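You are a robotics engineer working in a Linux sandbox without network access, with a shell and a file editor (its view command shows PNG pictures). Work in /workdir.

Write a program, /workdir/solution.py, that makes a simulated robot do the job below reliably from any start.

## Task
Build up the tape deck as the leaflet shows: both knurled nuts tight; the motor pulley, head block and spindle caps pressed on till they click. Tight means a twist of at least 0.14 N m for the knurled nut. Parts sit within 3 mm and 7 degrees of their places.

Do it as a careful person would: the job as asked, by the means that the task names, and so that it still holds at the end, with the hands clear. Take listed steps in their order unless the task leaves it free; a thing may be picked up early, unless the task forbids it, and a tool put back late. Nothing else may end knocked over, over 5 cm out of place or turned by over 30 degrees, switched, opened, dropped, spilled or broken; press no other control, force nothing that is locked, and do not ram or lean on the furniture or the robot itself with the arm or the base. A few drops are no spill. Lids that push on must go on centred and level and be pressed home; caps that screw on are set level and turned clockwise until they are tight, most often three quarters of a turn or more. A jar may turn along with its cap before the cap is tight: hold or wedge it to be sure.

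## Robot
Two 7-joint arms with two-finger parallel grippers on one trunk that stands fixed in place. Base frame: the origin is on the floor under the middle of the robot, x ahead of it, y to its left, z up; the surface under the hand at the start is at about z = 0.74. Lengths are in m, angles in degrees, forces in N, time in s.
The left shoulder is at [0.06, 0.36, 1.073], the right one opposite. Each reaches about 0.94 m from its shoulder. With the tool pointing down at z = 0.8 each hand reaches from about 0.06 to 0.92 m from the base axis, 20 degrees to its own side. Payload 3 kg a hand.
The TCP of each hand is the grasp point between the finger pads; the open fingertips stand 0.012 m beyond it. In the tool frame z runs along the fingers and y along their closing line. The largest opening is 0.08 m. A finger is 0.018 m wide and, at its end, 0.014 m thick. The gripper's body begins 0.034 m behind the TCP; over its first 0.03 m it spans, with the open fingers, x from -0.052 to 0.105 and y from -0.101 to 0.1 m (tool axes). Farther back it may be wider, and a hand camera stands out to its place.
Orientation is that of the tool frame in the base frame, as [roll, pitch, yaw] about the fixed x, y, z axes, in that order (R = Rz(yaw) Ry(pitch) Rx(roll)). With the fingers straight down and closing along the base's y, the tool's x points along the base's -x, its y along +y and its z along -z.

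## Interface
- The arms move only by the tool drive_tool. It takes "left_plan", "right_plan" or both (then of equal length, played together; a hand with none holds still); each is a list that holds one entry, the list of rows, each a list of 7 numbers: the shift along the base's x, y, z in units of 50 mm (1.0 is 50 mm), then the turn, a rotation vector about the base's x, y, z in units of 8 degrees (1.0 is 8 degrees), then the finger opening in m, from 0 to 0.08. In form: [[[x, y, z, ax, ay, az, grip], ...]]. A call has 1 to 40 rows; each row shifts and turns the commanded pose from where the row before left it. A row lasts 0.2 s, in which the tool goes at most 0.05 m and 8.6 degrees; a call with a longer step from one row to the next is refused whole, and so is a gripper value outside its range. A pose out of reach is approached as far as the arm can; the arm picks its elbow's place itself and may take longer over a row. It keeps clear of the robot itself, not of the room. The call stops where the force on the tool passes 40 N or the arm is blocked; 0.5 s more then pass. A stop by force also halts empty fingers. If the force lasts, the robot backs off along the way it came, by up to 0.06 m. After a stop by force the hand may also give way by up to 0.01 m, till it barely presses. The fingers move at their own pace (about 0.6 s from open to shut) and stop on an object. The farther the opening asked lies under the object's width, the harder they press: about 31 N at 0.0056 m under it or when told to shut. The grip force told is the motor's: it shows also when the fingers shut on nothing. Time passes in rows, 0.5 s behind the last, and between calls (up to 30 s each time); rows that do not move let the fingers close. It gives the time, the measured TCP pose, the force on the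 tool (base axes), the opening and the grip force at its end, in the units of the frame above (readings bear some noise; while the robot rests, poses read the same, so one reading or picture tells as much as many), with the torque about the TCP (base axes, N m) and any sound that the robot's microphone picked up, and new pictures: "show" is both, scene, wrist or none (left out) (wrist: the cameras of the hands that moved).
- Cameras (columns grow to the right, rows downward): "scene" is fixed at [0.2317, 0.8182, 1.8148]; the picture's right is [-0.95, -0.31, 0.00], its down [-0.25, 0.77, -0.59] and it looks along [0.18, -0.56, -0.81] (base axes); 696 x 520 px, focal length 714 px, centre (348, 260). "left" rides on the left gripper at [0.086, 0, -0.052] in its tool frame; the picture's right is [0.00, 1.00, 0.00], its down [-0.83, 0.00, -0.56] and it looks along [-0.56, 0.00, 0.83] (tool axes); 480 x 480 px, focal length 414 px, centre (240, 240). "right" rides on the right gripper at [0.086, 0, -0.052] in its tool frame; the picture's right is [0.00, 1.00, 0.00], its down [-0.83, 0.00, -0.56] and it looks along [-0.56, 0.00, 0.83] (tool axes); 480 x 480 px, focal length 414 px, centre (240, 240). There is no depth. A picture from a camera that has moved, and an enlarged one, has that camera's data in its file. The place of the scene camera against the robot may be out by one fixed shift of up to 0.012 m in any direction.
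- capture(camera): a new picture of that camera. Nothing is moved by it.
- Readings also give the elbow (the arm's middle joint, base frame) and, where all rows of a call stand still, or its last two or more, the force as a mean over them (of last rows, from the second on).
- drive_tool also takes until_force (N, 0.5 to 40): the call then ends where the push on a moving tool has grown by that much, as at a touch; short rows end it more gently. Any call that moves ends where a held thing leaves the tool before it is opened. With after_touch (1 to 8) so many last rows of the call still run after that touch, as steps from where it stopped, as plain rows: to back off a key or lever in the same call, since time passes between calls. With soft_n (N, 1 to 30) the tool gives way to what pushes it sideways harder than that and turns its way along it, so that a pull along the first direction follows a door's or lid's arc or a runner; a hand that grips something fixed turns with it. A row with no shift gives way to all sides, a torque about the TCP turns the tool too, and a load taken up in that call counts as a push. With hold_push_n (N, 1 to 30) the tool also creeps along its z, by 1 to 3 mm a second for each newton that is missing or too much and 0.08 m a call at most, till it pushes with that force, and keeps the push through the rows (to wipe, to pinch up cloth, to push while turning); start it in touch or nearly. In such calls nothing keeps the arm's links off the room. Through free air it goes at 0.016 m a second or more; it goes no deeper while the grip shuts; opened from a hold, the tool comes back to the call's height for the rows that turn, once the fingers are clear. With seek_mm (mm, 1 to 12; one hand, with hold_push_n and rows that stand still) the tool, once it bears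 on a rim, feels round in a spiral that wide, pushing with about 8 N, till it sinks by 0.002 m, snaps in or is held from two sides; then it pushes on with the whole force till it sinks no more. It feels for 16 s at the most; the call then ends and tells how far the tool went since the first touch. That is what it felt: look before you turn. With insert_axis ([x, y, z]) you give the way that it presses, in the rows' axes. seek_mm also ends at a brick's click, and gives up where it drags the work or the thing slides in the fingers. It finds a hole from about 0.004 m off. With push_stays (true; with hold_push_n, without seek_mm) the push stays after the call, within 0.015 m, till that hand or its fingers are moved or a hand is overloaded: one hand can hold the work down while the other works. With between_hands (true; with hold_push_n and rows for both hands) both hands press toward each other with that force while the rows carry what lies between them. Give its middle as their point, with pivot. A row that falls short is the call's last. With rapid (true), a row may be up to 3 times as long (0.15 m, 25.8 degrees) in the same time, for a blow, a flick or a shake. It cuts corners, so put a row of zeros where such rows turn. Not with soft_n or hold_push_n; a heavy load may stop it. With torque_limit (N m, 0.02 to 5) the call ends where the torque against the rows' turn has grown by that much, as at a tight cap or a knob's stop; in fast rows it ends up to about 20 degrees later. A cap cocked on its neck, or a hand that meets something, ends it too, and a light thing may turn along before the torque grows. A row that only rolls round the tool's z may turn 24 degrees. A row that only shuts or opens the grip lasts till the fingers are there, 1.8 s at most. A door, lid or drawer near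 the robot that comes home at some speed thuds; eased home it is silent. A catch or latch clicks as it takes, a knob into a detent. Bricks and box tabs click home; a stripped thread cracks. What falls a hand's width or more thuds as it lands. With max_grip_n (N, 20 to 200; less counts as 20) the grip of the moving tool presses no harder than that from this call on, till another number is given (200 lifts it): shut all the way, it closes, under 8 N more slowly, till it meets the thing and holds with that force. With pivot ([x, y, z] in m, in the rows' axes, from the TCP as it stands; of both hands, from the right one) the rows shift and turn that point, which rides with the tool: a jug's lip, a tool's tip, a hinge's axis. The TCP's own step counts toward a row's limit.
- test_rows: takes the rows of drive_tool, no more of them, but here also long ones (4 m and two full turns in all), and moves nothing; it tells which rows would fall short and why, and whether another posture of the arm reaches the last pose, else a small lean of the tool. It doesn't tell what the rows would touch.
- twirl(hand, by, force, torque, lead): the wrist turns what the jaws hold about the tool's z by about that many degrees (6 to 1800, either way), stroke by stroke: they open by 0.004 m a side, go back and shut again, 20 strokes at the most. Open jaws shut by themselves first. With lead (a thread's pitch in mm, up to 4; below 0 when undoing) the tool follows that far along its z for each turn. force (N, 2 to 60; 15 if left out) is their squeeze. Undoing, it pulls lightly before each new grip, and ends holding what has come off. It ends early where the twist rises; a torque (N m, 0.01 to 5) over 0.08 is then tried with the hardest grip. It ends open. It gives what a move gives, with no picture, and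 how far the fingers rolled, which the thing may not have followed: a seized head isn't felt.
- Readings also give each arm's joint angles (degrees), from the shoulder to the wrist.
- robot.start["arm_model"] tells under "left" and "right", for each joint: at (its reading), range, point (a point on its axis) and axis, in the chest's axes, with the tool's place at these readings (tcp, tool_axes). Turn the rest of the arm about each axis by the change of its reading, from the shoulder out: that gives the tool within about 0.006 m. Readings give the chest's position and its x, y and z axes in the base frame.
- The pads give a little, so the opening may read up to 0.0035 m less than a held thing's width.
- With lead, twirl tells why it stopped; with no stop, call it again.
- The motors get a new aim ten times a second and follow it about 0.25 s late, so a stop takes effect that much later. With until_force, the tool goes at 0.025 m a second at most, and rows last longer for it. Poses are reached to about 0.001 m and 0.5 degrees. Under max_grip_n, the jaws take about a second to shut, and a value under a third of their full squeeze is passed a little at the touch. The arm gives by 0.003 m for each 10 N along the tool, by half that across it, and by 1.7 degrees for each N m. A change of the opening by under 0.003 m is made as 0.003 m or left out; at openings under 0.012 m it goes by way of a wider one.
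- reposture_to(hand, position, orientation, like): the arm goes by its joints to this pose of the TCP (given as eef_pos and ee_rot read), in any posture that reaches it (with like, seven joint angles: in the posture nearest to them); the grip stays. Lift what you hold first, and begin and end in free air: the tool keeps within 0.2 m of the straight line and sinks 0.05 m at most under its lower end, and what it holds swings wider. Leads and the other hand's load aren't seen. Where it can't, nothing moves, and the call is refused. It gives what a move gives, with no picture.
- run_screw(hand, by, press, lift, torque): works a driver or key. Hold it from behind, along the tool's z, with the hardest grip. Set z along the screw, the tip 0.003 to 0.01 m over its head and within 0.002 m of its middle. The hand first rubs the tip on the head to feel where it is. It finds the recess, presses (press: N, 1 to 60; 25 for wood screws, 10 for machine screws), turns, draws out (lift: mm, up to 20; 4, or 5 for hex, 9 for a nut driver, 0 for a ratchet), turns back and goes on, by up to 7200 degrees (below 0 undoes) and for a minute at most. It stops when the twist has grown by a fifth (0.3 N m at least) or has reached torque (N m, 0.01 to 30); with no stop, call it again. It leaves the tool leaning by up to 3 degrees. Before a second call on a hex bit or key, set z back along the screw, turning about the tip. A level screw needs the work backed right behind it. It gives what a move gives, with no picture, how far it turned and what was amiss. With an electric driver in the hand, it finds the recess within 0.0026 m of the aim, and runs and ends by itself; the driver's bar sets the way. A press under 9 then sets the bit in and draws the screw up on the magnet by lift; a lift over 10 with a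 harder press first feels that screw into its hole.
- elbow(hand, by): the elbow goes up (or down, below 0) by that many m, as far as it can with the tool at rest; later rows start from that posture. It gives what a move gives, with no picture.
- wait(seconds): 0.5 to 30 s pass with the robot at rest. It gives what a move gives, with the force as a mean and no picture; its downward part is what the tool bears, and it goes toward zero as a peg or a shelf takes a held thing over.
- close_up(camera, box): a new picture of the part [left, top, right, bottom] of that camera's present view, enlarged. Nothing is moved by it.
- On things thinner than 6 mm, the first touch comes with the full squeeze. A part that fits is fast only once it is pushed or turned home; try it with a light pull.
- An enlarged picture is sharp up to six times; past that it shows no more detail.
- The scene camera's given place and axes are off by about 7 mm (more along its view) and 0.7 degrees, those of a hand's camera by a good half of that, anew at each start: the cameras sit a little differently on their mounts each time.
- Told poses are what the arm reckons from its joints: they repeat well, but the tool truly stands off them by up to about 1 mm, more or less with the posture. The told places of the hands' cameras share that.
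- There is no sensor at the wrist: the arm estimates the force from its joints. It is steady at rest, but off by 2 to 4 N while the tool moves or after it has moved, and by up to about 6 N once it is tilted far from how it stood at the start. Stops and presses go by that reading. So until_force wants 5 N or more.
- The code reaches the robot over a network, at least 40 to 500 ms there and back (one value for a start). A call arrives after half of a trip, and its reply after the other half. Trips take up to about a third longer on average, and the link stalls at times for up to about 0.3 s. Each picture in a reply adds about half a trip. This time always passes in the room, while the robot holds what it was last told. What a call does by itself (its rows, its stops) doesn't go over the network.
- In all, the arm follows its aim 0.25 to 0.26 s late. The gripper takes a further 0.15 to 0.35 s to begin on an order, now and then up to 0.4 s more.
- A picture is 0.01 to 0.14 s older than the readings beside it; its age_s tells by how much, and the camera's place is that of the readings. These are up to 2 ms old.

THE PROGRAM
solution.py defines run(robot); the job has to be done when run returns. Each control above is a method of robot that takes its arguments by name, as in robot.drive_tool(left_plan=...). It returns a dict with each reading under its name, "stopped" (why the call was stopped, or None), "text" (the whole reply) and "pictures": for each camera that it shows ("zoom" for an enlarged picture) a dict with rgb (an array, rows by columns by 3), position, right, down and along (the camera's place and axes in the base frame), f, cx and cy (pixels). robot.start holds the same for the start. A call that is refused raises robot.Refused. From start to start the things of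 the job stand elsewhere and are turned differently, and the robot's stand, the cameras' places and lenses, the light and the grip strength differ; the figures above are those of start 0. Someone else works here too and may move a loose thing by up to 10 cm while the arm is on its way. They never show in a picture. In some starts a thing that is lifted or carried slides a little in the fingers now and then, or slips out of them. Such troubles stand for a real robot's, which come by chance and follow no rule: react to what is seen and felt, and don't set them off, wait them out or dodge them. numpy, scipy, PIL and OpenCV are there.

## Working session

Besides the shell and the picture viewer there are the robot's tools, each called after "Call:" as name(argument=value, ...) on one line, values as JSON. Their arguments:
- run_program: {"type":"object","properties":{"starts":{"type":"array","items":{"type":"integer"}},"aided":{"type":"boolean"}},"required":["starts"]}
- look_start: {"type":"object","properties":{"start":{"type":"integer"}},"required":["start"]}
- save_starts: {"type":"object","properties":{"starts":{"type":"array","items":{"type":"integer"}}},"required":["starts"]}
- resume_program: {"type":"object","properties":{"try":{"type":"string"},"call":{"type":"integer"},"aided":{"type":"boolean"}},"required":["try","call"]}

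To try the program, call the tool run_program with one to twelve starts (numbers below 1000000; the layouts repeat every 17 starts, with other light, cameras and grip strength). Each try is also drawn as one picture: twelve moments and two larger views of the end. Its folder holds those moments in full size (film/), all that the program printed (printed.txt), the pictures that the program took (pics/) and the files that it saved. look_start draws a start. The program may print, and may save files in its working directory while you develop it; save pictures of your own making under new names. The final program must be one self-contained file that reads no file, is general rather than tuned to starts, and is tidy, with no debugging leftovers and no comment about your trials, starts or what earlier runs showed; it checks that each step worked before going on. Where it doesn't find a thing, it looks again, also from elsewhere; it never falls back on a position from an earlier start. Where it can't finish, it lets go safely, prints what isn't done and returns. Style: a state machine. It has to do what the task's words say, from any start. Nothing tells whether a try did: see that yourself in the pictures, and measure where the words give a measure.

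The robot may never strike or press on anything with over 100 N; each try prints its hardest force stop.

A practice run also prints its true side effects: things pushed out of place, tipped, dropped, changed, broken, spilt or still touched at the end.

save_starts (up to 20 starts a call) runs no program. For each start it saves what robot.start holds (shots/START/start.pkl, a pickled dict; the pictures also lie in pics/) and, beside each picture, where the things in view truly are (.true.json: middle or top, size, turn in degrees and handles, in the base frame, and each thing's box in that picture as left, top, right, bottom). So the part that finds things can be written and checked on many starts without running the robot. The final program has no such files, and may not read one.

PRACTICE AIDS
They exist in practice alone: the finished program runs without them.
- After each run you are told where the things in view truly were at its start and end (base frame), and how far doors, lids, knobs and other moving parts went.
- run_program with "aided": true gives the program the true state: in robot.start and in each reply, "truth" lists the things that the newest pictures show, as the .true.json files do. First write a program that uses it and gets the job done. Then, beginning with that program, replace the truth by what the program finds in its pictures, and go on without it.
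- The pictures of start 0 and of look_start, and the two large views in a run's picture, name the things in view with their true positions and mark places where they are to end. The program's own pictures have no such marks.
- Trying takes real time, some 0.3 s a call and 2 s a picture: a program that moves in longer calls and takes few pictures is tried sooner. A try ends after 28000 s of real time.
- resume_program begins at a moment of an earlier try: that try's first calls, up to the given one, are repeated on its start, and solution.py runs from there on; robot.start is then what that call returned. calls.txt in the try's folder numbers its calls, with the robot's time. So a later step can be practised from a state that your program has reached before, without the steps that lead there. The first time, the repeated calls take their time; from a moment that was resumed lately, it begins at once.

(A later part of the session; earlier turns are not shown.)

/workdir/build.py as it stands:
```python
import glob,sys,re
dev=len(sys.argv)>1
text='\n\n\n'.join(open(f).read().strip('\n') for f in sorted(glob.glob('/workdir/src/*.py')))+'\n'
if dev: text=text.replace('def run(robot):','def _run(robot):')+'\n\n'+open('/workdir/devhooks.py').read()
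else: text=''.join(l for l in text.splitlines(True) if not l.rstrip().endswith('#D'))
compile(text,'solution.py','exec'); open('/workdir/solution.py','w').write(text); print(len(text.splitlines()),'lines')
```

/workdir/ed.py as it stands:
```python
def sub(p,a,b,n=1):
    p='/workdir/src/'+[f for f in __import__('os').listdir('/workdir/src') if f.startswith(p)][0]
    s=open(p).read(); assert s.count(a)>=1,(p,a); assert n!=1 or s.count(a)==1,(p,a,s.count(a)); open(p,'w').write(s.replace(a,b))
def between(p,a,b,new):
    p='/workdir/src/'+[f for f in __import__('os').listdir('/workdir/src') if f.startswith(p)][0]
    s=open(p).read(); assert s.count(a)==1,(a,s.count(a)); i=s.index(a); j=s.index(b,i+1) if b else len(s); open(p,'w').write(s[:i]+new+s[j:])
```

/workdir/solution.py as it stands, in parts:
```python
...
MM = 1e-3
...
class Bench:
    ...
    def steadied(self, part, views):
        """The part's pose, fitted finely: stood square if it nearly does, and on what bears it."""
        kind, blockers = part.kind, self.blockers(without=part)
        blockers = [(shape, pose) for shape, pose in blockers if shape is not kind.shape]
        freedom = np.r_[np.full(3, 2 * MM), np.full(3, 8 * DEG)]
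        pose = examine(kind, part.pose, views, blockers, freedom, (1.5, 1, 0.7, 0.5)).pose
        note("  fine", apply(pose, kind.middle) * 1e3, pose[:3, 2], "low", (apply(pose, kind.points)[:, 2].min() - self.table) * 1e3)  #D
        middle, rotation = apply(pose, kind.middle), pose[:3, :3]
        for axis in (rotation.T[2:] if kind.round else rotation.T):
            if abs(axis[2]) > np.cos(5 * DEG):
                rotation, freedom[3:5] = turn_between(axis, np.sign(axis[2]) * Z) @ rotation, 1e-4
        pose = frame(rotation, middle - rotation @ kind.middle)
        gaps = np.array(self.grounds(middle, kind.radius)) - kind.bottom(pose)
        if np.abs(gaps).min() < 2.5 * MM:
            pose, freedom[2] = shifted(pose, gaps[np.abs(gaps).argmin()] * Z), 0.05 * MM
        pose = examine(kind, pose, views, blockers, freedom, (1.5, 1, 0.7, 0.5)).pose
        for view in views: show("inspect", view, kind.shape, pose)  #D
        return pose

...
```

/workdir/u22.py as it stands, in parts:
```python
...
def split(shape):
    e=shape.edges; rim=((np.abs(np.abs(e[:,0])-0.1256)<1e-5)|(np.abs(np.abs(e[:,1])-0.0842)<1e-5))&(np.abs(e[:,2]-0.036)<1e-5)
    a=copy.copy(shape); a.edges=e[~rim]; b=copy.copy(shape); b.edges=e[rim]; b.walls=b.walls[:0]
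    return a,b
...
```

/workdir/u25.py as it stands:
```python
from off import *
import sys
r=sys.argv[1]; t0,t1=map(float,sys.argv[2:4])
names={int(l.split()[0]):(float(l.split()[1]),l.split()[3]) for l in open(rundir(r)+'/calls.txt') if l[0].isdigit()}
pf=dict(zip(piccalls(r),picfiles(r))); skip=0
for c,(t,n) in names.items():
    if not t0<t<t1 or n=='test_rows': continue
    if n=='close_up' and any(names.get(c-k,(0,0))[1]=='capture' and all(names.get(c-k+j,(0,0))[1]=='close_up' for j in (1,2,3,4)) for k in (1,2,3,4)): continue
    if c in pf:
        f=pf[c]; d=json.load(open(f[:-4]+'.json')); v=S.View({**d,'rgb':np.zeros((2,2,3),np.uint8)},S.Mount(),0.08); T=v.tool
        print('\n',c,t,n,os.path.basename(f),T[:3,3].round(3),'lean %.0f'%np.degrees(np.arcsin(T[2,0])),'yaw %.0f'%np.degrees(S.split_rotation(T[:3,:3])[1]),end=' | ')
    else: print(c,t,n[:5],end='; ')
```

Call:
run_program(starts=[140], aided=true)

```text
start 140: the program ran to its end; ended at 1945 s after 1127 calls; force stops 0; side effects: none; picture: runs/039_start140/film.png
truly, at the start (base frame, m): tape deck middle [0.515, 0.087, 0.785], turned 25.0 degrees; brass flywheel middle [0.376, -0.096, 0.771], turned -128.0 degrees; idler wheel middle [0.393, -0.212, 0.76], turned -117.0 degrees; reel table middle [0.509, -0.15, 0.763], turned -170.0 degrees; guide roller middle [0.571, -0.196, 0.759], turned 47.0 degrees; reel table middle [0.605, -0.128, 0.763], turned -90.0 degrees; guide roller middle [0.558, -0.266, 0.747], turned 14.0 degrees; head plate middle [0.525, 0.375, 0.775], turned -1.0 degrees; pinch roller middle [0.661, 0.335, 0.759], turned -79.0 degrees; motor pulley middle [0.493, -0.205, 0.758], turned 162.0 degrees; spindle cap middle [0.662, -0.285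, 0.749], turned -179.0 degrees; spindle cap middle [0.638, -0.18, 0.758], turned 122.0 degrees; head block middle [0.384, 0.333, 0.76], turned -21.0 degrees; knurled nut middle [0.596, 0.297, 0.757], turned 13.0 degrees; knurled nut middle [0.666, 0.221, 0.747], turned 28.0 degrees; wheel board middle [0.54, -0.17, 0.748], turned -90.0 degrees
truly, at the end (base frame, m): tape deck middle [0.514, 0.087, 0.785], turned 24.0 degrees; brass flywheel middle [0.55, 0.06, 0.801], turned 14.0 degrees; idler wheel middle [0.531, 0.102, 0.79], turned -144.0 degrees; reel table middle [0.416, 0.1, 0.807], turned -145.0 degrees; guide roller middle [0.413, 0.038, 0.812], turned 110.0 degrees; reel table middle [0.569, 0.169, 0.807], turned -103.0 degrees; guide roller middle [0.618, 0.13, 0.812], turned -131.0 degrees; head plate middle [0.533, 0.043, 0.811], turned 24.0 degrees; pinch roller middle [0.556, 0.045, 0.812], turned -124.0 degrees; motor pulley middle [0.521, 0.126, 0.791], turned -102.0 degrees; spindle cap middle [0.569, 0.169, 0.828], turned -53.0 degrees; spindle cap middle [0.416, 0.1, 0.828], turned 116.0 degrees; head block middle [0.5, 0.038, 0.814], turned 24.0 degrees; knurled nut middle [0.612, 0.079, 0.81], turned 141.0 degrees; knurled nut middle [0.455, 0.008, 0.81], turned 46.0 degrees
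set_down: the part has slipped out of the fingers
pick: the fingers did not shut on the part as meant
pick: the fingers did not shut on the part as meant
pick: the fingers did not shut on the part as meant
pick: the fingers did not shut on the part as meant
pick: the fingers did not shut on the part as meant
pick: the fingers did not shut on the part as meant
pick: the fingers did not shut on the part as meant
set_down: the part has slipped out of the fingers
The tape deck is built up.
```

```bash
cd /workdir; grep -v "^    " runs/039_start140/log.txt | awk '/^CHOOSE/ && /knurled/ {f=1} f' | grep -E "grasp|TROUBLE|fine|hover|bottom|rest|reply|^SET|^FIT" | cut -c1-190 | head -90
```

```text
  fine [664.815 222.219 750.535] [-0.034 -0.004 -0.999] low 2.847
  grasp left lean -20 yaw -120 w 0.018 0.032 held [-2.223 -0.     1.392] v 6.344
  hover 0.7259 0.9686 [ 1.953  1.626 -0.494]
  bottom 0.7102 0.9725 [-1.02  -1.586 -1.523]
  grasped 0.0106 24.7
TROUBLE the fingers did not shut on the part as meant
  fine [665.141 221.12  750.539] [-0.     0.032 -0.999] low 2.872
  grasp left lean 45 yaw 90 w 0.018 0.032 held [ 1.596 -0.     2.904] v 6.03
  hover 0.8284 0.9921 [ 0.025 -0.388  0.264]
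  bottom 0.809 0.9937 [-0.104 -0.099  0.347]
  grasped 0 17.3
TROUBLE the fingers did not shut on the part as meant
  fine [665.64  209.259 750.679] [-0.038 -0.003 -0.999] low 2.958
  grasp left lean -25 yaw -150 w 0.018 0.032 held [-2.747  0.     1.609] v 6.409
  hover 0.6301 0.9783 [ 2.555  1.312 -0.429]
  bottom 0.6636 0.9866 [-1.284 -0.771 -1.054]
  grasped 0.0106 25.3
TROUBLE the fingers did not shut on the part as meant
  fine [666.166 209.605 750.456] [ 0.013  0.026 -1.   ] low 2.812
  grasp left lean 40 yaw 30.01 w 0.018 0.032 held [0.606 0.    2.223] v 5.237
  hover 0.7909 1 [-0.154 -0.403  0.267]
  bottom 0.7838 1 [-0.148 -0.16   0.021]
  grasped 0.0106 24.6
TROUBLE the fingers did not shut on the part as meant
  fine [665.665 208.403 750.402] [-0.034 -0.004 -0.999] low 2.719
  grasp left lean -20 yaw -150 w 0.018 0.032 held [-3.249  0.     0.573] v 5.011
  hover 0.6779 0.9752 [ 2.431  0.652 -0.526]
  bottom 0.6695 0.987 [-1.762 -0.924 -1.608]
  grasped 0 19.8
TROUBLE the fingers did not shut on the part as meant
  fine [651.326 190.611 750.933] [-0.003  0.027 -1.   ] low 3.306
  grasp left lean -25 yaw -120 w 0.018 0.032 held [-2.747  0.     1.609] v 6.489
  hover 0.6964 0.9994 [ 0.956  1.156 -0.198]
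  bottom 0.6457 0.9991 [-1.833 -2.854 -2.226]
  grasped 0.0106 25.4
TROUBLE the fingers did not shut on the part as meant
  fine [649.844 188.166 750.711] [-0.01   0.031 -0.999] low 3.036
  grasp left lean -25 yaw -150 w 0.018 0.032 held [-2.747  0.     1.609] v 6.412
  hover 0.6724 0.9983 [ 2.675  0.71  -0.304]
  bottom 0.6855 0.9988 [-1.473 -0.748 -1.089]
  grasped 0.0112 25.3
TROUBLE the fingers did not shut on the part as meant
  fine [649.538 187.721 750.643] [ 0.009  0.033 -0.999] low 2.961
  grasp left lean 50 yaw 30 w 0.018 0.032 held [ 1.979 -0.     3.322] v 6.182
  hover 0.8743 1 [ 0.339 -0.291  0.168]
  bottom 0.8847 1 [-0.168 -0.128  0.346]
  grasped 0.0174 25.2
FIT t=665 knurled nut left [11 60 -7 66 32 98 26]
SET_DOWN t=665 knurled nut left [11 60 -7 66 32 98 26]
  rest lean -25 yaw -150 [0.543 0.322 0.767] tilt 105
  fine [538.706 321.004 762.334] [-0.895 -0.447 -0.015] low 12.55
  grasp right lean -25 yaw 26.8 w 0.018 0.032 held [-11.433  -0.     12.156] v 12.76
  hover 0.7347 0.6729 [-3.74  -2.87  -1.255]
  bottom 0.7529 0.7275 [ 2.076  1.087 -1.474]
  grasped 0.0179 25.4
FIT t=714 knurled nut right [ 55  61   1  67 -25  30  47]
SET_DOWN t=714 knurled nut right [ 55  61   1  67 -25  30  47]
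  rest lean 55 yaw 180 [0.518 0.305 0.77 ] tilt 10.89
  fine [521.675 306.808 760.331] [ 0. -0.  1.] low 12.94
  grasp left lean -9.798e-08 yaw -45.03 w 0.018 0.032 held [ 0.  0. 14.] v 4.378
  hover 0.7407 0.7198 [-0.677  0.822 -0.306]
  bottom 0.7713 0.7245 [ 0.651 -0.786 -1.403]
  grasped 0.0176 24.8
FIT t=757 knurled nut left [  0  16   5 144  -5  19 -34]
  reply left stopped in row 6 (left hand): the force on the tool changed by as much as was asked; the commanded pose now lies on the row's line, as far along as th None [456.955   7.922 829.
  reply left stopped in row 2 (left hand): it sank and bears again, or is held from two sides; the commanded pose is now the measured one None [455.755   9.322 824.138] 0.0176
  reply left stopped in row 4 (left hand): the force on the tool changed by as much as was asked; the commanded pose now lies on the row's line, as far along as th None [455.755   9.322 824.
  reply left the twist at the wrist rose to the torque asked for None [455.22    9.625 820.386] 0.0286
  reply left the twist at the wrist rose to the torque asked for None [453.857   7.706 819.95 ] 0.0286
  grasped 0.0179 25.4
  fine [596.051 298.498 760.442] [ 0.001 -0.016  1.   ] low 12.96
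  grasp left lean 9.327e-06 yaw -179.9 w 0.018 0.032 held [-0.  0. 14.] v 4.341
  hover 0.7296 0.7261 [ 1.537 -0.871 -0.107]
  bottom 0.721 0.7528 [-1.697  0.073 -2.559]
  grasped 0.0179 25
FIT t=1077 knurled nut left [ -19   27   24  127  -23   28 -156]
  reply left stopped in row 8 (left hand): the force on the tool changed by as much as was asked; the commanded pose now lies on the row's line, as far along as th None [611.553  80.393 825.
  reply left the twist at the wrist rose to the torque asked for None [611.035  82.252 821.659] 0.0286
  reply left the twist at the wrist rose to the torque asked for None [609.75   79.996 820.736] 0.0286
  grasped 0.0179 25.3
  fine [660.955 336.391 760.91 ] [-0.     0.003  1.   ] low 11.49
  grasp left lean 8.368e-07 yaw -1.56e-06 w 0.0202 0.0342 held [-0.  0. 16.] v 4.524
  hover 0.7675 0.9653 [-0.055  0.036  0.476]
  bottom 0.7792 0.962 [-0.442  0.017  0.391]
  grasped 0.0199 25
FIT t=1326 pinch roller left [ 14  32 -12 116  12  32  -6]
  reply left stopped in row 6 (left hand): the force on the tool changed by as much as was asked; the commanded pose now lies on the row's line, as far along as th None [557.065  44.941 839.
  reply left stopped in row 2 (left hand): it sank and bears again, or is held from two sides; the commanded pose is now the measured one None [556.465  45.941 819.587] 0.0199
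  fine [385.193 335.369 760.409] [-0.002 -0.007  1.   ] low 9.092
  grasp right lean -0.0003517 yaw 68.4 w 0.036 0.05 held [-0. -0. 19.] v 4.441
```

```bash
cd /workdir && cat > u30.py <<'E'
import glob,re,collections,numpy as np
D=collections.defaultdict(list); R=collections.defaultdict(list)
for f in sorted(glob.glob('runs/0[23]*/log.txt')):
    kind=arm=None
    for l in open(f):
        m=re.match(r'([A-Z_]+) t=\d+ (.*) (left|right) \[',l)
        if m: kind=m[2]
        m=re.match(r'  fine \[(.*?)\] \[(.*?)\] low (\S+)',l)
        if m:
            low=float(m[3]); up=float(m[2].split()[2]); g=min((0,10,36,63,22),key=lambda g:abs(low-g))
            if g==22 and kind!='head plate': g=10
            D[kind].append((low-g,f[5:-8],up)); R[f[5:-8]].append(low-g)
for k,v in D.items():
    e=np.array([x[0] for x in v]); print(k,len(e),np.percentile(e,[1,5,25,50,75,95,99]).round(1),'| >2.5:',[(round(a,1),b[:3]+b[9:],round(c,1)) for a,b,c in v if abs(a)>2.5][:14])
E
python u30.py
```

```text
motor pulley 165 [-0.4 -0.1  0.5  0.8  1.2  1.8  2. ] | >2.5: []
flywheel 87 [-0.1  0.8  1.2  1.5  1.7  2.1  2.3] | >2.5: [(2.6, '02897', -0.6)]
idler wheel 114 [1.8 1.9 2.2 2.5 2.8 3.3 3.6] | >2.5: [(2.6, '02236', 1.0), (3.1, '02246', 0.9), (2.5, '02246', 1.0), (2.8, '02351', 1.0), (2.9, '02352', 1.0), (2.6, '02354', 1.0), (2.9, '02359', 0.8), (2.8, '02361', 0.9), (2.8, '02361', 0.9), (2.8, '02361', 0.9), (2.7, '02361', 0.9), (2.7, '02361', 0.9), (2.7, '02361', 0.9), (2.8, '02361', 0.9)]
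head plate 150 [-4.8 -1.1 -0.7 -0.4 -0.2  0.4  5.6] | >2.5: [(-5.0, '02769', 1.0), (5.2, '02773', 1.0), (-2.6, '02784', 1.0), (4.2, '02887', 1.0), (-4.2, '030111', 0.6), (-4.7, '030111', 0.6), (-4.4, '030111', 0.6), (-5.1, '030111', 0.6), (6.2, '030116', 1.0), (6.0, '030116', 1.0)]
knurled nut 226 [-1.4 -0.1  0.9  1.9  2.6  3.1  3.3] | >2.5: [(-2.7, '02246', 1.0), (2.7, '02358', 1.0), (2.7, '02363', 1.0), (3.1, '02364', 1.0), (2.8, '02364', 1.0), (2.5, '02669', 1.0), (2.8, '02670', -1.0), (2.8, '02670', -1.0), (3.2, '02671', 1.0), (2.8, '02671', 1.0), (2.7, '02677', 1.0), (2.6, '02677', 1.0), (2.6, '02677', 1.0), (2.6, '02680', 1.0)]
pinch roller 73 [-0.6  0.3  0.9  1.3  1.6  2.   2.2] | >2.5: []
head block 104 [-3.1 -2.3 -1.3 -0.9 -0.4  1.5  2.6] | >2.5: [(-3.1, '02243', 1.0), (-2.9, '02358', 1.0), (-2.5, '02671', -0.0), (3.4, '02897', 0.9), (-4.6, '02899', 0.1), (2.6, '02899', 0.9)]
guide roller 219 [1.  1.4 2.1 2.6 2.9 3.3 4.3] | >2.5: [(3.4, '02236', 1.0), (3.5, '02236', 1.0), (3.0, '02243', 1.0), (4.7, '02243', 1.0), (4.8, '02243', 1.0), (4.3, '02243', 1.0), (3.2, '02249', 1.0), (3.1, '02249', 1.0), (3.0, '02351', 1.0), (2.8, '02351', 1.0), (3.1, '02352', 1.0), (3.2, '02352', 1.0), (3.0, '02354', 1.0), (3.0, '02354', 1.0)]
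reel table 133 [1.2 1.5 1.9 2.1 2.3 2.7 3. ] | >2.5: [(2.9, '02243', 1.0), (3.2, '02243', 1.0), (2.8, '02362', 1.0), (2.8, '02362', 1.0), (2.5, '02885', 1.0), (2.6, '02889', 0.8), (3.1, '02891', 1.0), (2.7, '02891', 1.0), (2.6, '02891', 1.0), (2.5, '02899', 1.0), (2.5, '02899', 1.0), (2.6, '030112', 0.9), (2.8, '030112', -1.0), (2.7, '030115', 1.0)]
spindle cap 191 [-2.3 -2.  -1.5 -1.1 -0.6  0.1  0.5] | >2.5: []
```

```bash
cd /workdir && python - <<'E'
from ed import *
sub('h','if np.abs(gaps).min() < 2.5 * MM:','if np.abs(gaps).min() < 4.5 * MM:')
E
python build.py && python tidy.py && cp solution.py sol_040.py
```

```text
2433 lines
long []
dev []
once ['inspect', 'survey', 'tighten', 'review', 'choose', 'LEANING', 'recover', 'push']
undefined set()
```

Call:
run_program(starts=[150,151,152,153,154,155,156,157,158,159])

```text
start 150: the program ran to its end; ended at 1558 s after 920 calls; force stops 0; side effects: none; picture: runs/040_start150/film.png
truly, at the start (base frame, m): tape deck middle [0.522, 0.081, 0.785], turned -92.0 degrees; brass flywheel middle [0.335, -0.188, 0.773], turned -109.0 degrees; idler wheel middle [0.419, -0.261, 0.758], turned 169.0 degrees; reel table middle [0.493, -0.095, 0.763], turned -111.0 degrees; guide roller middle [0.522, -0.148, 0.759], turned -70.0 degrees; reel table middle [0.385, -0.09, 0.763], turned -11.0 degrees; guide roller middle [0.637, -0.227, 0.759], turned 106.0 degrees; head plate middle [0.481, 0.362, 0.775], turned -2.0 degrees; pinch roller middle [0.603, 0.263, 0.759], turned 113.0 degrees; motor pulley middle [0.625, -0.089, 0.758], turned 169.0 degrees; spindle cap middle [0.525, -0.198, 0.758], turned -84.0 degrees; spindle cap middle [0.623, -0.156, 0.758], turned -77.0 degrees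; head block middle [0.452, 0.273, 0.76], turned -173.0 degrees; knurled nut middle [0.396, 0.289, 0.757], turned 152.0 degrees; knurled nut middle [0.351, 0.25, 0.757], turned -154.0 degrees; wheel board middle [0.489, -0.166, 0.748], turned -88.0 degrees
truly, at the end (base frame, m): tape deck middle [0.521, 0.081, 0.785], turned -92.0 degrees; brass flywheel middle [0.481, 0.06, 0.801], turned -26.0 degrees; idler wheel middle [0.527, 0.059, 0.79], turned -82.0 degrees; reel table middle [0.576, 0.163, 0.807], turned -178.0 degrees; guide roller middle [0.521, 0.194, 0.812], turned 20.0 degrees; reel table middle [0.571, -0.004, 0.807], turned -174.0 degrees; guide roller middle [0.514, -0.032, 0.812], turned 52.0 degrees; head plate middle [0.473, 0.083, 0.811], turned -92.0 degrees; pinch roller middle [0.464, 0.061, 0.812], turned 171.0 degrees; motor pulley middle [0.553, 0.058, 0.791], turned 15.0 degrees; spindle cap middle [0.57, -0.004, 0.828], turned -42.0 degrees; spindle cap middle [0.576, 0.164, 0.828], turned -79.0 degrees; head block middle [0.483, 0.115, 0.814], turned -92.0 degrees; knurled nut middle [0.476, 0.169, 0.81], turned 42.0 degrees; knurled nut middle [0.47, -0.003, 0.81], turned 114.0 degrees
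fit: the part has slipped out of the fingers
pick: the guide roller has moved
inspect: the guide roller is not where it was seen
The tape deck is built up.

start 151: the program ran to its end; ended at 1268 s after 658 calls; force stops 0; side effects: none; picture: runs/040_start151/film.png
truly, at the start (base frame, m): tape deck middle [0.589, 0.05, 0.785], turned 9.0 degrees; brass flywheel middle [0.493, -0.141, 0.773], turned 28.0 degrees; idler wheel middle [0.485, -0.212, 0.76], turned -75.0 degrees; reel table middle [0.573, -0.182, 0.763], turned -89.0 degrees; guide roller middle [0.728, -0.139, 0.759], turned 111.0 degrees; reel table middle [0.645, -0.155, 0.763], turned 88.0 degrees; guide roller middle [0.459, -0.308, 0.759], turned 14.0 degrees; head plate middle [0.597, 0.312, 0.775], turned 2.0 degrees; pinch roller middle [0.709, 0.177, 0.75], turned -2.0 degrees; motor pulley middle [0.628, -0.275, 0.758], turned -106.0 degrees; spindle cap middle [0.549, -0.269, 0.758], turned -89.0 degrees; spindle cap middle [0.546, -0.306, 0.758], turned -66.0 degrees; head block middle [0.632, 0.194, 0.76], turned -112.0 degrees; knurled nut middle [0.579, 0.193, 0.757], turned -63.0 degrees; knurled nut middle [0.466, 0.253, 0.757], turned -161.0 degrees; wheel board middle [0.594, -0.223, 0.748], turned -89.0 degrees
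truly, at the end (base frame, m): tape deck middle [0.588, 0.049, 0.785], turned 9.0 degrees; brass flywheel middle [0.616, 0.013, 0.801], turned -43.0 degrees; idler wheel middle [0.609, 0.059, 0.79], turned -46.0 degrees; reel table middle [0.497, 0.088, 0.807], turned -60.0 degrees; guide roller middle [0.477, 0.029, 0.812], turned -7.0 degrees; reel table middle [0.663, 0.114, 0.807], turned 38.0 degrees; guide roller middle [0.701, 0.065, 0.812], turned -116.0 degrees; head plate middle [0.595, 0.002, 0.811], turned 9.0 degrees; pinch roller middle [0.618, -0.002, 0.812], turned 99.0 degrees; motor pulley middle [0.605, 0.085, 0.791], turned -23.0 degrees; spindle cap middle [0.497, 0.088, 0.828], turned -129.0 degrees; spindle cap middle [0.663, 0.114, 0.828], turned -168.0 degrees; head block middle [0.562, 0.006, 0.814], turned 9.0 degrees; knurled nut middle [0.511, -0.011, 0.81], turned -102.0 degrees; knurled nut middle [0.681, 0.016, 0.81], turned -39.0 degrees
The tape deck is built up.

start 152: the program ran to its end; ended at 3495 s after 1979 calls; force stops 0; side effects: none; picture: runs/040_start152/film.png
truly, at the start (base frame, m): tape deck middle [0.466, -0.032, 0.785], turned -91.0 degrees; brass flywheel middle [0.3, -0.228, 0.773], turned -120.0 degrees; idler wheel middle [0.323, -0.362, 0.758], turned -154.0 degrees; reel table middle [0.463, -0.258, 0.763], turned 175.0 degrees; guide roller middle [0.559, -0.293, 0.759], turned 98.0 degrees; reel table middle [0.4, -0.361, 0.761], turned -177.0 degrees; guide roller middle [0.261, -0.301, 0.747], turned -99.0 degrees; head plate middle [0.43, 0.266, 0.775], turned 5.0 degrees; pinch roller middle [0.291, 0.218, 0.759], turned -79.0 degrees; motor pulley middle [0.56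, -0.226, 0.758], turned 101.0 degrees; spindle cap middle [0.465, -0.348, 0.758], turned 19.0 degrees; spindle cap middle [0.637, -0.312, 0.747], turned -87.0 degrees; head block middle [0.47, 0.141, 0.758], turned -52.0 degrees; knurled nut middle [0.349, 0.204, 0.757], turned 125.0 degrees; knurled nut middle [0.56, 0.262, 0.757], turned -39.0 degrees; wheel board middle [0.44, -0.27, 0.748], turned -90.0 degrees
truly, at the end (base frame, m): tape deck middle [0.465, -0.032, 0.785], turned -91.0 degrees; brass flywheel middle [0.425, -0.053, 0.801], turned -152.0 degrees; idler wheel middle [0.471, -0.054, 0.79], turned -95.0 degrees; reel table middle [0.463, -0.258, 0.763], turned 175.0 degrees; guide roller middle [0.465, 0.081, 0.812], turned 91.0 degrees; reel table middle [0.4, -0.361, 0.761], turned -177.0 degrees; guide roller middle [0.261, -0.301, 0.747], turned -99.0 degrees; head plate middle [0.418, -0.031, 0.811], turned -91.0 degrees; pinch roller middle [0.409, -0.053, 0.812], turned -131.0 degrees; motor pulley middle [0.497, -0.055, 0.791], turned -43.0 degrees; spindle cap middle [0.465, -0.348, 0.758], turned 19.0 degrees; spindle cap middle [0.637, -0.312, 0.747], turned -87.0 degrees; head block middle [0.427, 0.0, 0.814], turned -91.0 degrees; knurled nut middle [0.419, 0.055, 0.81], turned 55.0 degrees; knurled nut middle [0.416, -0.117, 0.81], turned -90.0 degrees; putty tin middle [0.52, -0.525, 0.757], turned -100.0 degrees
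fit: the part has slipped out of the fingers
inspect: the guide roller is not where it was seen
inspect: the guide roller is not where it was seen
inspect: the guide roller is not where it was seen
inspect: the guide roller is not where it was seen
inspect: the guide roller is not where it was seen
choose: no guide roller is in sight
inspect: the guide roller is not where it was seen
inspect: the guide roller is not where it was seen
inspect: the guide roller is not where it was seen
inspect: the guide roller is not where it was seen
inspect: the guide roller is not where it was seen
inspect: the guide roller is not where it was seen
inspect: the guide roller is not where it was seen
inspect: the guide roller is not where it was seen
inspect: the guide roller is not where it was seen
Not done: guide roller, reel table, reel table, spindle cap, spindle cap

start 153: the program ran to its end; ended at 1532 s after 929 calls; force stops 0; side effects: none; picture: runs/040_start153/film.png
truly, at the start (base frame, m): tape deck middle [0.485, 0.085, 0.785], turned 157.0 degrees; brass flywheel middle [0.335, -0.131, 0.773], turned -35.0 degrees; idler wheel middle [0.345, -0.248, 0.76], turned 84.0 degrees; reel table middle [0.44, -0.15, 0.763], turned -164.0 degrees; guide roller middle [0.625, -0.235, 0.759], turned 6.0 degrees; reel table middle [0.582, -0.148, 0.763], turned -113.0 degrees; guide roller middle [0.41, -0.092, 0.759], turned -70.0 degrees; head plate middle [0.486, 0.369, 0.775], turned -2.0 degrees; pinch roller middle [0.624, 0.249, 0.759], turned -43.0 degrees; motor pulley middle [0.596, -0.089, 0.758], turned -36.0 degrees; spindle cap middle [0.408, -0.293, 0.747], turned 2.0 degrees; spindle cap middle [0.511, -0.173, 0.758], turned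 -157.0 degrees; head block middle [0.491, 0.32, 0.76], turned 171.0 degrees; knurled nut middle [0.553, 0.25, 0.757], turned 72.0 degrees; knurled nut middle [0.469, 0.417, 0.757], turned 3.0 degrees; deck parts board middle [0.484, 0.334, 0.751], turned -92.0 degrees
truly, at the end (base frame, m): tape deck middle [0.484, 0.085, 0.785], turned 157.0 degrees; brass flywheel middle [0.48, 0.13, 0.801], turned 14.0 degrees; idler wheel middle [0.462, 0.087, 0.79], turned 60.0 degrees; reel table middle [0.387, 0.069, 0.807], turned -68.0 degrees; guide roller middle [0.381, 0.131, 0.812], turned 124.0 degrees; reel table middle [0.542, 0.005, 0.807], turned -167.0 degrees; guide roller middle [0.59, 0.043, 0.812], turned -8.0 degrees; head plate middle [0.503, 0.128, 0.811], turned 157.0 degrees; pinch roller middle [0.486, 0.144, 0.812], turned -76.0 degrees; motor pulley middle [0.451, 0.064, 0.791], turned -131.0 degrees; spindle cap middle [0.387, 0.07, 0.828], turned -82.0 degrees; spindle cap middle [0.541, 0.004, 0.828], turned -148.0 degrees; head block middle [0.529, 0.108, 0.814], turned 157.0 degrees; knurled nut middle [0.582, 0.096, 0.81], turned 178.0 degrees; knurled nut middle [0.424, 0.163, 0.81], turned -69.0 degrees
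fit: the part has slipped out of the fingers
check: the head block is not on its seat
In doubt: the head block goes no further, but no click was heard

start 154: the program ran to its end; ended at 1418 s after 772 calls; force stops 0; side effects: none; picture: runs/040_start154/film.png
truly, at the start (base frame, m): tape deck middle [0.48, 0.136, 0.785], turned 176.0 degrees; brass flywheel middle [0.351, -0.039, 0.773], turned 63.0 degrees; idler wheel middle [0.373, -0.133, 0.76], turned -140.0 degrees; reel table middle [0.475, -0.061, 0.763], turned -89.0 degrees; guide roller middle [0.63, -0.151, 0.759], turned 71.0 degrees; reel table middle [0.611, -0.034, 0.763], turned -172.0 degrees; guide roller middle [0.653, -0.205, 0.747], turned -171.0 degrees; head plate middle [0.49, 0.415, 0.775], turned 0.0 degrees; pinch roller middle [0.626, 0.347, 0.759], turned 70.0 degrees; motor pulley middle [0.457, -0.117, 0.758], turned 96.0 degrees; spindle cap middle [0.491, -0.134, 0.758], turned -94.0 degrees; spindle cap middle [0.538, -0.137, 0.758], turned -117.0 degrees; head block middle [0.643, 0.287, 0.758], turned -96.0 degrees; knurled nut middle [0.37, 0.321, 0.757], turned 75.0 degrees; knurled nut middle [0.322, 0.387, 0.749], turned -94.0 degrees; deck parts board middle [0.49, 0.38, 0.751], turned -90.0 degrees
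truly, at the end (base frame, m): tape deck middle [0.479, 0.135, 0.785], turned 176.0 degrees; brass flywheel middle [0.46, 0.176, 0.801], turned 100.0 degrees; idler wheel middle [0.457, 0.13, 0.79], turned -162.0 degrees; reel table middle [0.392, 0.089, 0.807], turned -112.0 degrees; guide roller middle [0.592, 0.131, 0.812], turned 130.0 degrees; reel table middle [0.56, 0.078, 0.807], turned -120.0 degrees; guide roller middle [0.367, 0.145, 0.812], turned 46.0 degrees; head plate middle [0.482, 0.182, 0.811], turned 176.0 degrees; pinch roller middle [0.46, 0.192, 0.812], turned 6.0 degrees; motor pulley middle [0.455, 0.104, 0.791], turned -109.0 degrees; spindle cap middle [0.392, 0.088, 0.828], turned -147.0 degrees; spindle cap middle [0.56, 0.078, 0.828], turned 120.0 degrees; head block middle [0.513, 0.171, 0.814], turned 177.0 degrees; knurled nut middle [0.568, 0.178, 0.81], turned -148.0 degrees; knurled nut middle [0.396, 0.188, 0.81], turned -4.0 degrees
The tape deck is built up.

start 155: the program ran to its end; ended at 1323 s after 738 calls; force stops 0; side effects: none; picture: runs/040_start155/film.png
truly, at the start (base frame, m): tape deck middle [0.563, 0.129, 0.785], turned 94.0 degrees; brass flywheel middle [0.489, -0.057, 0.773], turned -29.0 degrees; idler wheel middle [0.519, -0.129, 0.76], turned 98.0 degrees; reel table middle [0.62, -0.078, 0.763], turned -90.0 degrees; guide roller middle [0.617, -0.183, 0.759], turned -157.0 degrees; reel table middle [0.714, -0.114, 0.763], turned 4.0 degrees; guide roller middle [0.727, -0.201, 0.759], turned -4.0 degrees; head plate middle [0.64, 0.415, 0.775], turned 0.0 degrees; pinch roller middle [0.516, 0.357, 0.759], turned -48.0 degrees; motor pulley middle [0.75, -0.053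, 0.758], turned 14.0 degrees; spindle cap middle [0.653, -0.193, 0.758], turned -135.0 degrees; spindle cap middle [0.544, -0.203, 0.758], turned 39.0 degrees; head block middle [0.693, 0.302, 0.76], turned 78.0 degrees; knurled nut middle [0.828, 0.425, 0.747], turned -146.0 degrees; knurled nut middle [0.456, 0.309, 0.747], turned -152.0 degrees; deck parts board middle [0.64, 0.38, 0.751], turned -90.0 degrees
truly, at the end (base frame, m): tape deck middle [0.562, 0.129, 0.785], turned 94.0 degrees; brass flywheel middle [0.601, 0.154, 0.801], turned -6.0 degrees; idler wheel middle [0.554, 0.15, 0.79], turned 118.0 degrees; reel table middle [0.516, 0.042, 0.807], turned -136.0 degrees; guide roller middle [0.573, 0.016, 0.812], turned -104.0 degrees; reel table middle [0.505, 0.21, 0.807], turned -2.0 degrees; guide roller middle [0.558, 0.242, 0.812], turned -43.0 degrees; head plate middle [0.611, 0.132, 0.811], turned 94.0 degrees; pinch roller middle [0.617, 0.155, 0.812], turned -133.0 degrees; motor pulley middle [0.528, 0.149, 0.791], turned -89.0 degrees; spindle cap middle [0.505, 0.21, 0.828], turned -171.0 degrees; spindle cap middle [0.516, 0.042, 0.828], turned -57.0 degrees; head block middle [0.604, 0.1, 0.814], turned 94.0 degrees; knurled nut middle [0.604, 0.218, 0.81], turned -100.0 degrees; knurled nut middle [0.616, 0.047, 0.81], turned 18.0 degrees
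The tape deck is built up.

start 156: the program ran to its end; ended at 1754 s after 1170 calls; force stops 0; side effects: none; picture: runs/040_start156/film.png
truly, at the start (base frame, m): tape deck middle [0.632, -0.015, 0.785], turned -24.0 degrees; brass flywheel middle [0.51, -0.247, 0.773], turned 39.0 degrees; idler wheel middle [0.539, -0.317, 0.76], turned -92.0 degrees; reel table middle [0.6, -0.198, 0.763], turned -92.0 degrees; guide roller middle [0.705, -0.17, 0.747], turned 89.0 degrees; reel table middle [0.717, -0.236, 0.763], turned -92.0 degrees; guide roller middle [0.765, -0.29, 0.759], turned -83.0 degrees; head plate middle [0.632, 0.261, 0.775], turned -4.0 degrees; pinch roller middle [0.727, 0.205, 0.759], turned -151.0 degrees; motor pulley middle [0.699, -0.292, 0.758], turned 163.0 degrees; spindle cap middle [0.72, -0.426, 0.747], turned 119.0 degrees; spindle cap middle [0.62, -0.335, 0.758], turned -137.0 degrees; head block middle [0.521, 0.125, 0.751], turned -155.0 degrees; knurled nut middle [0.488, 0.26, 0.757], turned 58.0 degrees; knurled nut middle [0.666, 0.155, 0.757], turned -44.0 degrees; deck parts board middle [0.63, 0.226, 0.751], turned -94.0 degrees
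truly, at the end (base frame, m): tape deck middle [0.631, -0.016, 0.785], turned -24.0 degrees; brass flywheel middle [0.635, -0.061, 0.801], turned -22.0 degrees; idler wheel middle [0.654, -0.019, 0.79], turned -136.0 degrees; reel table middle [0.576, 0.066, 0.807], turned -157.0 degrees; guide roller middle [0.527, 0.028, 0.812], turned -3.0 degrees; reel table middle [0.729, -0.002, 0.807], turned -156.0 degrees; guide roller middle [0.733, -0.064, 0.812], turned 3.0 degrees; head plate middle [0.612, -0.059, 0.811], turned -24.0 degrees; pinch roller middle [0.629, -0.076, 0.812], turned -175.0 degrees; motor pulley middle [0.665, 0.005, 0.791], turned 76.0 degrees; spindle cap middle [0.729, -0.003, 0.828], turned 122.0 degrees; spindle cap middle [0.576, 0.066, 0.828], turned -83.0 degrees; head block middle [0.587, -0.038, 0.814], turned -24.0 degrees; knurled nut middle [0.69, -0.095, 0.81], turned -6.0 degrees; knurled nut middle [0.533, -0.024, 0.81], turned -40.0 degrees
set_down: the part has slipped out of the fingers
pick: the part has slipped out of the fingers
fit: the part has slipped out of the fingers
set_down: the part has slipped out of the fingers
The tape deck is built up.

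start 157: the program ran to its end; ended at 1539 s after 868 calls; force stops 0; side effects: none; picture: runs/040_start157/film.png
truly, at the start (base frame, m): tape deck middle [0.515, 0.087, 0.785], turned 25.0 degrees; brass flywheel middle [0.376, -0.096, 0.771], turned -128.0 degrees; idler wheel middle [0.393, -0.212, 0.76], turned -117.0 degrees; reel table middle [0.509, -0.15, 0.763], turned -170.0 degrees; guide roller middle [0.571, -0.196, 0.759], turned 47.0 degrees; reel table middle [0.605, -0.128, 0.763], turned -90.0 degrees; guide roller middle [0.558, -0.266, 0.747], turned 14.0 degrees; head plate middle [0.525, 0.375, 0.775], turned -1.0 degrees; pinch roller middle [0.661, 0.335, 0.759], turned -79.0 degrees; motor pulley middle [0.493, -0.205, 0.758], turned 162.0 degrees; spindle cap middle [0.662, -0.285, 0.749], turned -179.0 degrees; spindle cap middle [0.638, -0.18, 0.758], turned 122.0 degrees; head block middle [0.384, 0.333, 0.76], turned -21.0 degrees; knurled nut middle [0.596, 0.297, 0.757], turned 13.0 degrees; knurled nut middle [0.666, 0.221, 0.747], turned 28.0 degrees; deck parts board middle [0.524, 0.34, 0.751], turned -91.0 degrees
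truly, at the end (base frame, m): tape deck middle [0.515, 0.087, 0.785], turned 24.0 degrees; brass flywheel middle [0.551, 0.06, 0.801], turned 13.0 degrees; idler wheel middle [0.532, 0.102, 0.79], turned -122.0 degrees; reel table middle [0.417, 0.1, 0.807], turned -116.0 degrees; guide roller middle [0.413, 0.038, 0.812], turned 83.0 degrees; reel table middle [0.57, 0.169, 0.807], turned -14.0 degrees; guide roller middle [0.619, 0.131, 0.812], turned -66.0 degrees; head plate middle [0.535, 0.044, 0.811], turned 25.0 degrees; pinch roller middle [0.558, 0.045, 0.812], turned -64.0 degrees; motor pulley middle [0.521, 0.126, 0.791], turned -84.0 degrees; spindle cap middle [0.57, 0.169, 0.828], turned 31.0 degrees; spindle cap middle [0.417, 0.1, 0.828], turned 135.0 degrees; head block middle [0.502, 0.038, 0.814], turned 24.0 degrees; knurled nut middle [0.613, 0.079, 0.81], turned 22.0 degrees; knurled nut middle [0.456, 0.008, 0.81], turned -105.0 degrees
pick: the knurled nut has moved
inspect: the knurled nut is not where it was seen
The tape deck is built up.

start 158: the program ran to its end; ended at 1207 s after 625 calls; force stops 0; side effects: none; picture: runs/040_start158/film.png
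truly, at the start (base frame, m): tape deck middle [0.575, 0.081, 0.785], turned 153.0 degrees; brass flywheel middle [0.438, -0.115, 0.773], turned 4.0 degrees; idler wheel middle [0.441, -0.176, 0.76], turned -95.0 degrees; reel table middle [0.526, -0.129, 0.763], turned -108.0 degrees; guide roller middle [0.548, -0.198, 0.759], turned -76.0 degrees; reel table middle [0.564, -0.251, 0.763], turned -85.0 degrees; guide roller middle [0.728, -0.103, 0.759], turned 3.0 degrees; head plate middle [0.565, 0.381, 0.775], turned 0.0 degrees; pinch roller middle [0.579, 0.328, 0.759], turned 155.0 degrees; motor pulley middle [0.685, -0.181, 0.758], turned 76.0 degrees; spindle cap middle [0.616, -0.181, 0.758], turned 131.0 degrees; spindle cap middle [0.579, -0.197, 0.758], turned 77.0 degrees; head block middle [0.708, 0.371, 0.76], turned 177.0 degrees; knurled nut middle [0.495, 0.264, 0.757], turned 119.0 degrees; knurled nut middle [0.691, 0.291, 0.757], turned -67.0 degrees; wheel board middle [0.59, -0.17, 0.748], turned -90.0 degrees
truly, at the end (base frame, m): tape deck middle [0.575, 0.081, 0.785], turned 153.0 degrees; brass flywheel middle [0.574, 0.127, 0.801], turned -43.0 degrees; idler wheel middle [0.553, 0.086, 0.79], turned -51.0 degrees; reel table middle [0.626, -0.004, 0.807], turned -105.0 degrees; guide roller middle [0.476, 0.136, 0.812], turned 7.0 degrees; reel table middle [0.476, 0.074, 0.807], turned -45.0 degrees; guide roller middle [0.677, 0.032, 0.812], turned 94.0 degrees; head plate middle [0.597, 0.124, 0.811], turned 153.0 degrees; pinch roller middle [0.581, 0.141, 0.812], turned -163.0 degrees; motor pulley middle [0.541, 0.063, 0.791], turned 161.0 degrees; spindle cap middle [0.626, -0.004, 0.828], turned 131.0 degrees;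 spindle cap middle [0.476, 0.074, 0.828], turned 139.0 degrees; head block middle [0.622, 0.101, 0.814], turned 152.0 degrees; knurled nut middle [0.521, 0.163, 0.81], turned 147.0 degrees; knurled nut middle [0.673, 0.084, 0.81], turned -105.0 degrees
The tape deck is built up.

start 159: the program ran to its end; ended at 1232 s after 693 calls; force stops 0; side effects: none; picture: runs/040_start159/film.png
truly, at the start (base frame, m): tape deck middle [0.511, 0.041, 0.785], turned -97.0 degrees; brass flywheel middle [0.41, -0.148, 0.773], turned -179.0 degrees; idler wheel middle [0.474, -0.262, 0.76], turned 22.0 degrees; reel table middle [0.384, -0.299, 0.763], turned 111.0 degrees; guide roller middle [0.628, -0.197, 0.759], turned 35.0 degrees; reel table middle [0.564, -0.152, 0.763], turned -117.0 degrees; guide roller middle [0.473, -0.203, 0.759], turned -172.0 degrees; head plate middle [0.476, 0.327, 0.775], turned 0.0 degrees; pinch roller middle [0.564, 0.23, 0.759], turned -122.0 degrees; motor pulley middle [0.508, -0.314, 0.748], turned -91.0 degrees; spindle cap middle [0.626, -0.145, 0.758], turned 98.0 degrees; spindle cap middle [0.608, -0.294, 0.758], turned 12.0 degrees; head block middle [0.616, 0.262, 0.76], turned -64.0 degrees; knurled nut middle [0.486, 0.223, 0.757], turned 21.0 degrees; knurled nut middle [0.433, 0.222, 0.757], turned -155.0 degrees; tape deck leaflet middle [0.81, 0.065, 0.873], turned -102.0 degrees
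truly, at the end (base frame, m): tape deck middle [0.509, 0.042, 0.785], turned -96.0 degrees; brass flywheel middle [0.467, 0.024, 0.801], turned -165.0 degrees; idler wheel middle [0.513, 0.019, 0.79], turned -5.0 degrees; reel table middle [0.551, -0.048, 0.807], turned -77.0 degrees; guide roller middle [0.493, -0.07, 0.812], turned -18.0 degrees; reel table middle [0.57, 0.119, 0.807], turned -164.0 degrees; guide roller middle [0.519, 0.154, 0.812], turned -173.0 degrees; head plate middle [0.461, 0.047, 0.811], turned -97.0 degrees; pinch roller middle [0.451, 0.027, 0.812], turned -8.0 degrees; motor pulley middle [0.539, 0.016, 0.791], turned 42.0 degrees; spindle cap middle [0.57, 0.119, 0.828], turned 141.0 degrees; spindle cap middle [0.551, -0.048, 0.828], turned -15.0 degrees; head block middle [0.474, 0.078, 0.814], turned -96.0 degrees; knurled nut middle [0.471, 0.132, 0.81], turned 87.0 degrees; knurled nut middle [0.451, -0.039, 0.81], turned 137.0 degrees; putty tin middle [0.57, -0.475, 0.757], turned -100.0 degrees
The tape deck is built up.
```

```bash
cd /workdir; python u25.py 040_start152 0 3600 | grep -E "close_up" | grep -E "lean -?0 " | awk '{print $1,$2,$4,$5,$6,$7,$8,$9,$10,$11,$12}' | cut -c1-75 | awk '$2>1150' | head -90 | paste - - ; head -5 runs/040_start153/calls.txt; grep -ci "click\|snap" runs/040_start153/calls.txt
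```

```text
527 1153.5 579_zoom.png [ 0.416 -0.117 0.872] lean -0 yaw 78	536 1190.5 588_zoom.png [ 0.416 -0.117 0.871] lean -0 yaw 154
548 1240.2 601_zoom.png [ 0.416 -0.117 0.872] lean 0 yaw -115	551 1244.2 604_zoom.png [0.375 0.167 0.929] lean 0 yaw -121 |
554 1248.0 607_zoom.png [0.375 0.166 0.889] lean -0 yaw 178 |	561 1268.2 614_zoom.png [0.291 0.219 0.807] lean 0 yaw 60 |
564 1273.8 617_zoom.png [0.291 0.218 0.767] lean 0 yaw 60 |	570 1283.2 623_zoom.png [ 0.41 -0.053 0.871] lean 0 yaw 9
582 1302.0 636_zoom.png [ 0.409 -0.054 0.868] lean -0 yaw 8	589 1317.0 643_zoom.png [0.47 0.142 0.89 ] lean 0 yaw 2
592 1321.7 646_zoom.png [0.471 0.142 0.888] lean -0 yaw -88 |	620 1389.8 675_zoom.png [0.427 0.235 0.892] lean 0 yaw 11 |
623 1394.4 678_zoom.png [0.429 0.235 0.891] lean -0 yaw -79 |	631 1413.7 686_zoom.png [0.427 0.235 0.81 ] lean -0 yaw -149
634 1419.5 689_zoom.png [0.427 0.234 0.771] lean 0 yaw -149 |	641 1435.9 697_zoom.png [0.428 0. 0.864] lean -0 yaw -1 |
654 1455.1 710_zoom.png [ 0.559 -0.293 0.891] lean -0 yaw 7	657 1459.7 713_zoom.png [ 0.559 -0.292 0.891] lean -0 yaw -82
660 1468.4 716_zoom.png [ 0.559 -0.293 0.809] lean 0 yaw 60	663 1474.0 719_zoom.png [ 0.559 -0.294 0.77 ] lean -0 yaw
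668 1482.8 724_zoom.png [0.466 0.081 0.872] lean 0 yaw 49 |	676 1494.8 732_zoom.png [0.466 0.081 0.872] lean 0 yaw 49 |
679 1500.6 735_zoom.png [ 0.415 -0.256 0.881] lean -0 yaw 166	769 1640.4 827_zoom.png [ 0.415 -0.255 0.881] lean -0 yaw 166
860 1780.9 920_zoom.png [0.741 0.38 0.961] lean 0 yaw -28 |	864 1786.5 924_zoom.png [0.742 0.38 0.881] lean 0 yaw -88 |
867 1790.2 927_zoom.png [0.742 0.38 0.88 ] lean -0 yaw -58	954 1921.5 1015_zoom.png [ 0.415 -0.256 0.881] lean 0 yaw 167
1043 2057.0 1105_zoom.png [ 0.737 -0.566 0.884] lean -0 yaw 103	1046 2061.6 1108_zoom.png [ 0.736 -0.569 0.884] lean -0 yaw 13
1050 2068.8 1112_zoom.png [ 0.738 -0.569 0.885] lean 0 yaw -77	1053 2072.3 1115_zoom.png [ 0.738 -0.569 0.884] lean -0 yaw -107
1231 2341.9 1296_zoom.png [0.74 0.379 0.96 ] lean 0 yaw -28	1235 2347.5 1300_zoom.png [0.741 0.379 0.882] lean -0 yaw -89 |
1238 2351.3 1303_zoom.png [0.739 0.379 0.88 ] lean 0 yaw -58	1324 2478.7 1390_zoom.png [ 0.415 -0.255 0.881] lean -0 yaw 166
1417 2625.9 1484_zoom.png [0.74 0.38 0.96] lean 0 yaw -28 |	1421 2632.2 1488_zoom.png [0.741 0.379 0.881] lean -0 yaw -88 |
1424 2635.9 1491_zoom.png [0.741 0.379 0.881] lean 0 yaw -59 |	1511 2765.1 1579_zoom.png [ 0.738 -0.568 0.883] lean 0 yaw 103
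1515 2771.7 1583_zoom.png [ 0.738 -0.568 0.883] lean 0 yaw 13	1518 2776.7 1586_zoom.png [ 0.738 -0.567 0.883] lean -0 yaw -77
1522 2781.7 1590_zoom.png [ 0.739 -0.568 0.884] lean -0 yaw -107	1611 2914.5 1680_zoom.png [ 0.416 -0.256 0.88 ] lean -0 yaw
1704 3061.8 1773_zoom.png [0.742 0.379 0.96 ] lean 0 yaw -28	1708 3067.4 1778_zoom.png [0.743 0.38 0.882] lean 0 yaw -88 |
1711 3071.2 1781_zoom.png [0.743 0.379 0.88 ] lean -0 yaw -59	1798 3207.9 1868_zoom.png [ 0.415 -0.256 0.881] lean -0 yaw 167
1887 3348.6 1958_zoom.png [ 0.415 -0.254 0.881] lean -0 yaw 166	1977 3487.7 2049_zoom.png [ 0.415 -0.256 0.882] lean -0 yaw 166
1 0.1 s test_rows
2 3.1 s drive_tool
3 4.8 s reposture_to
4 4.9 s test_rows
5 6.7 s drive_tool
0
```

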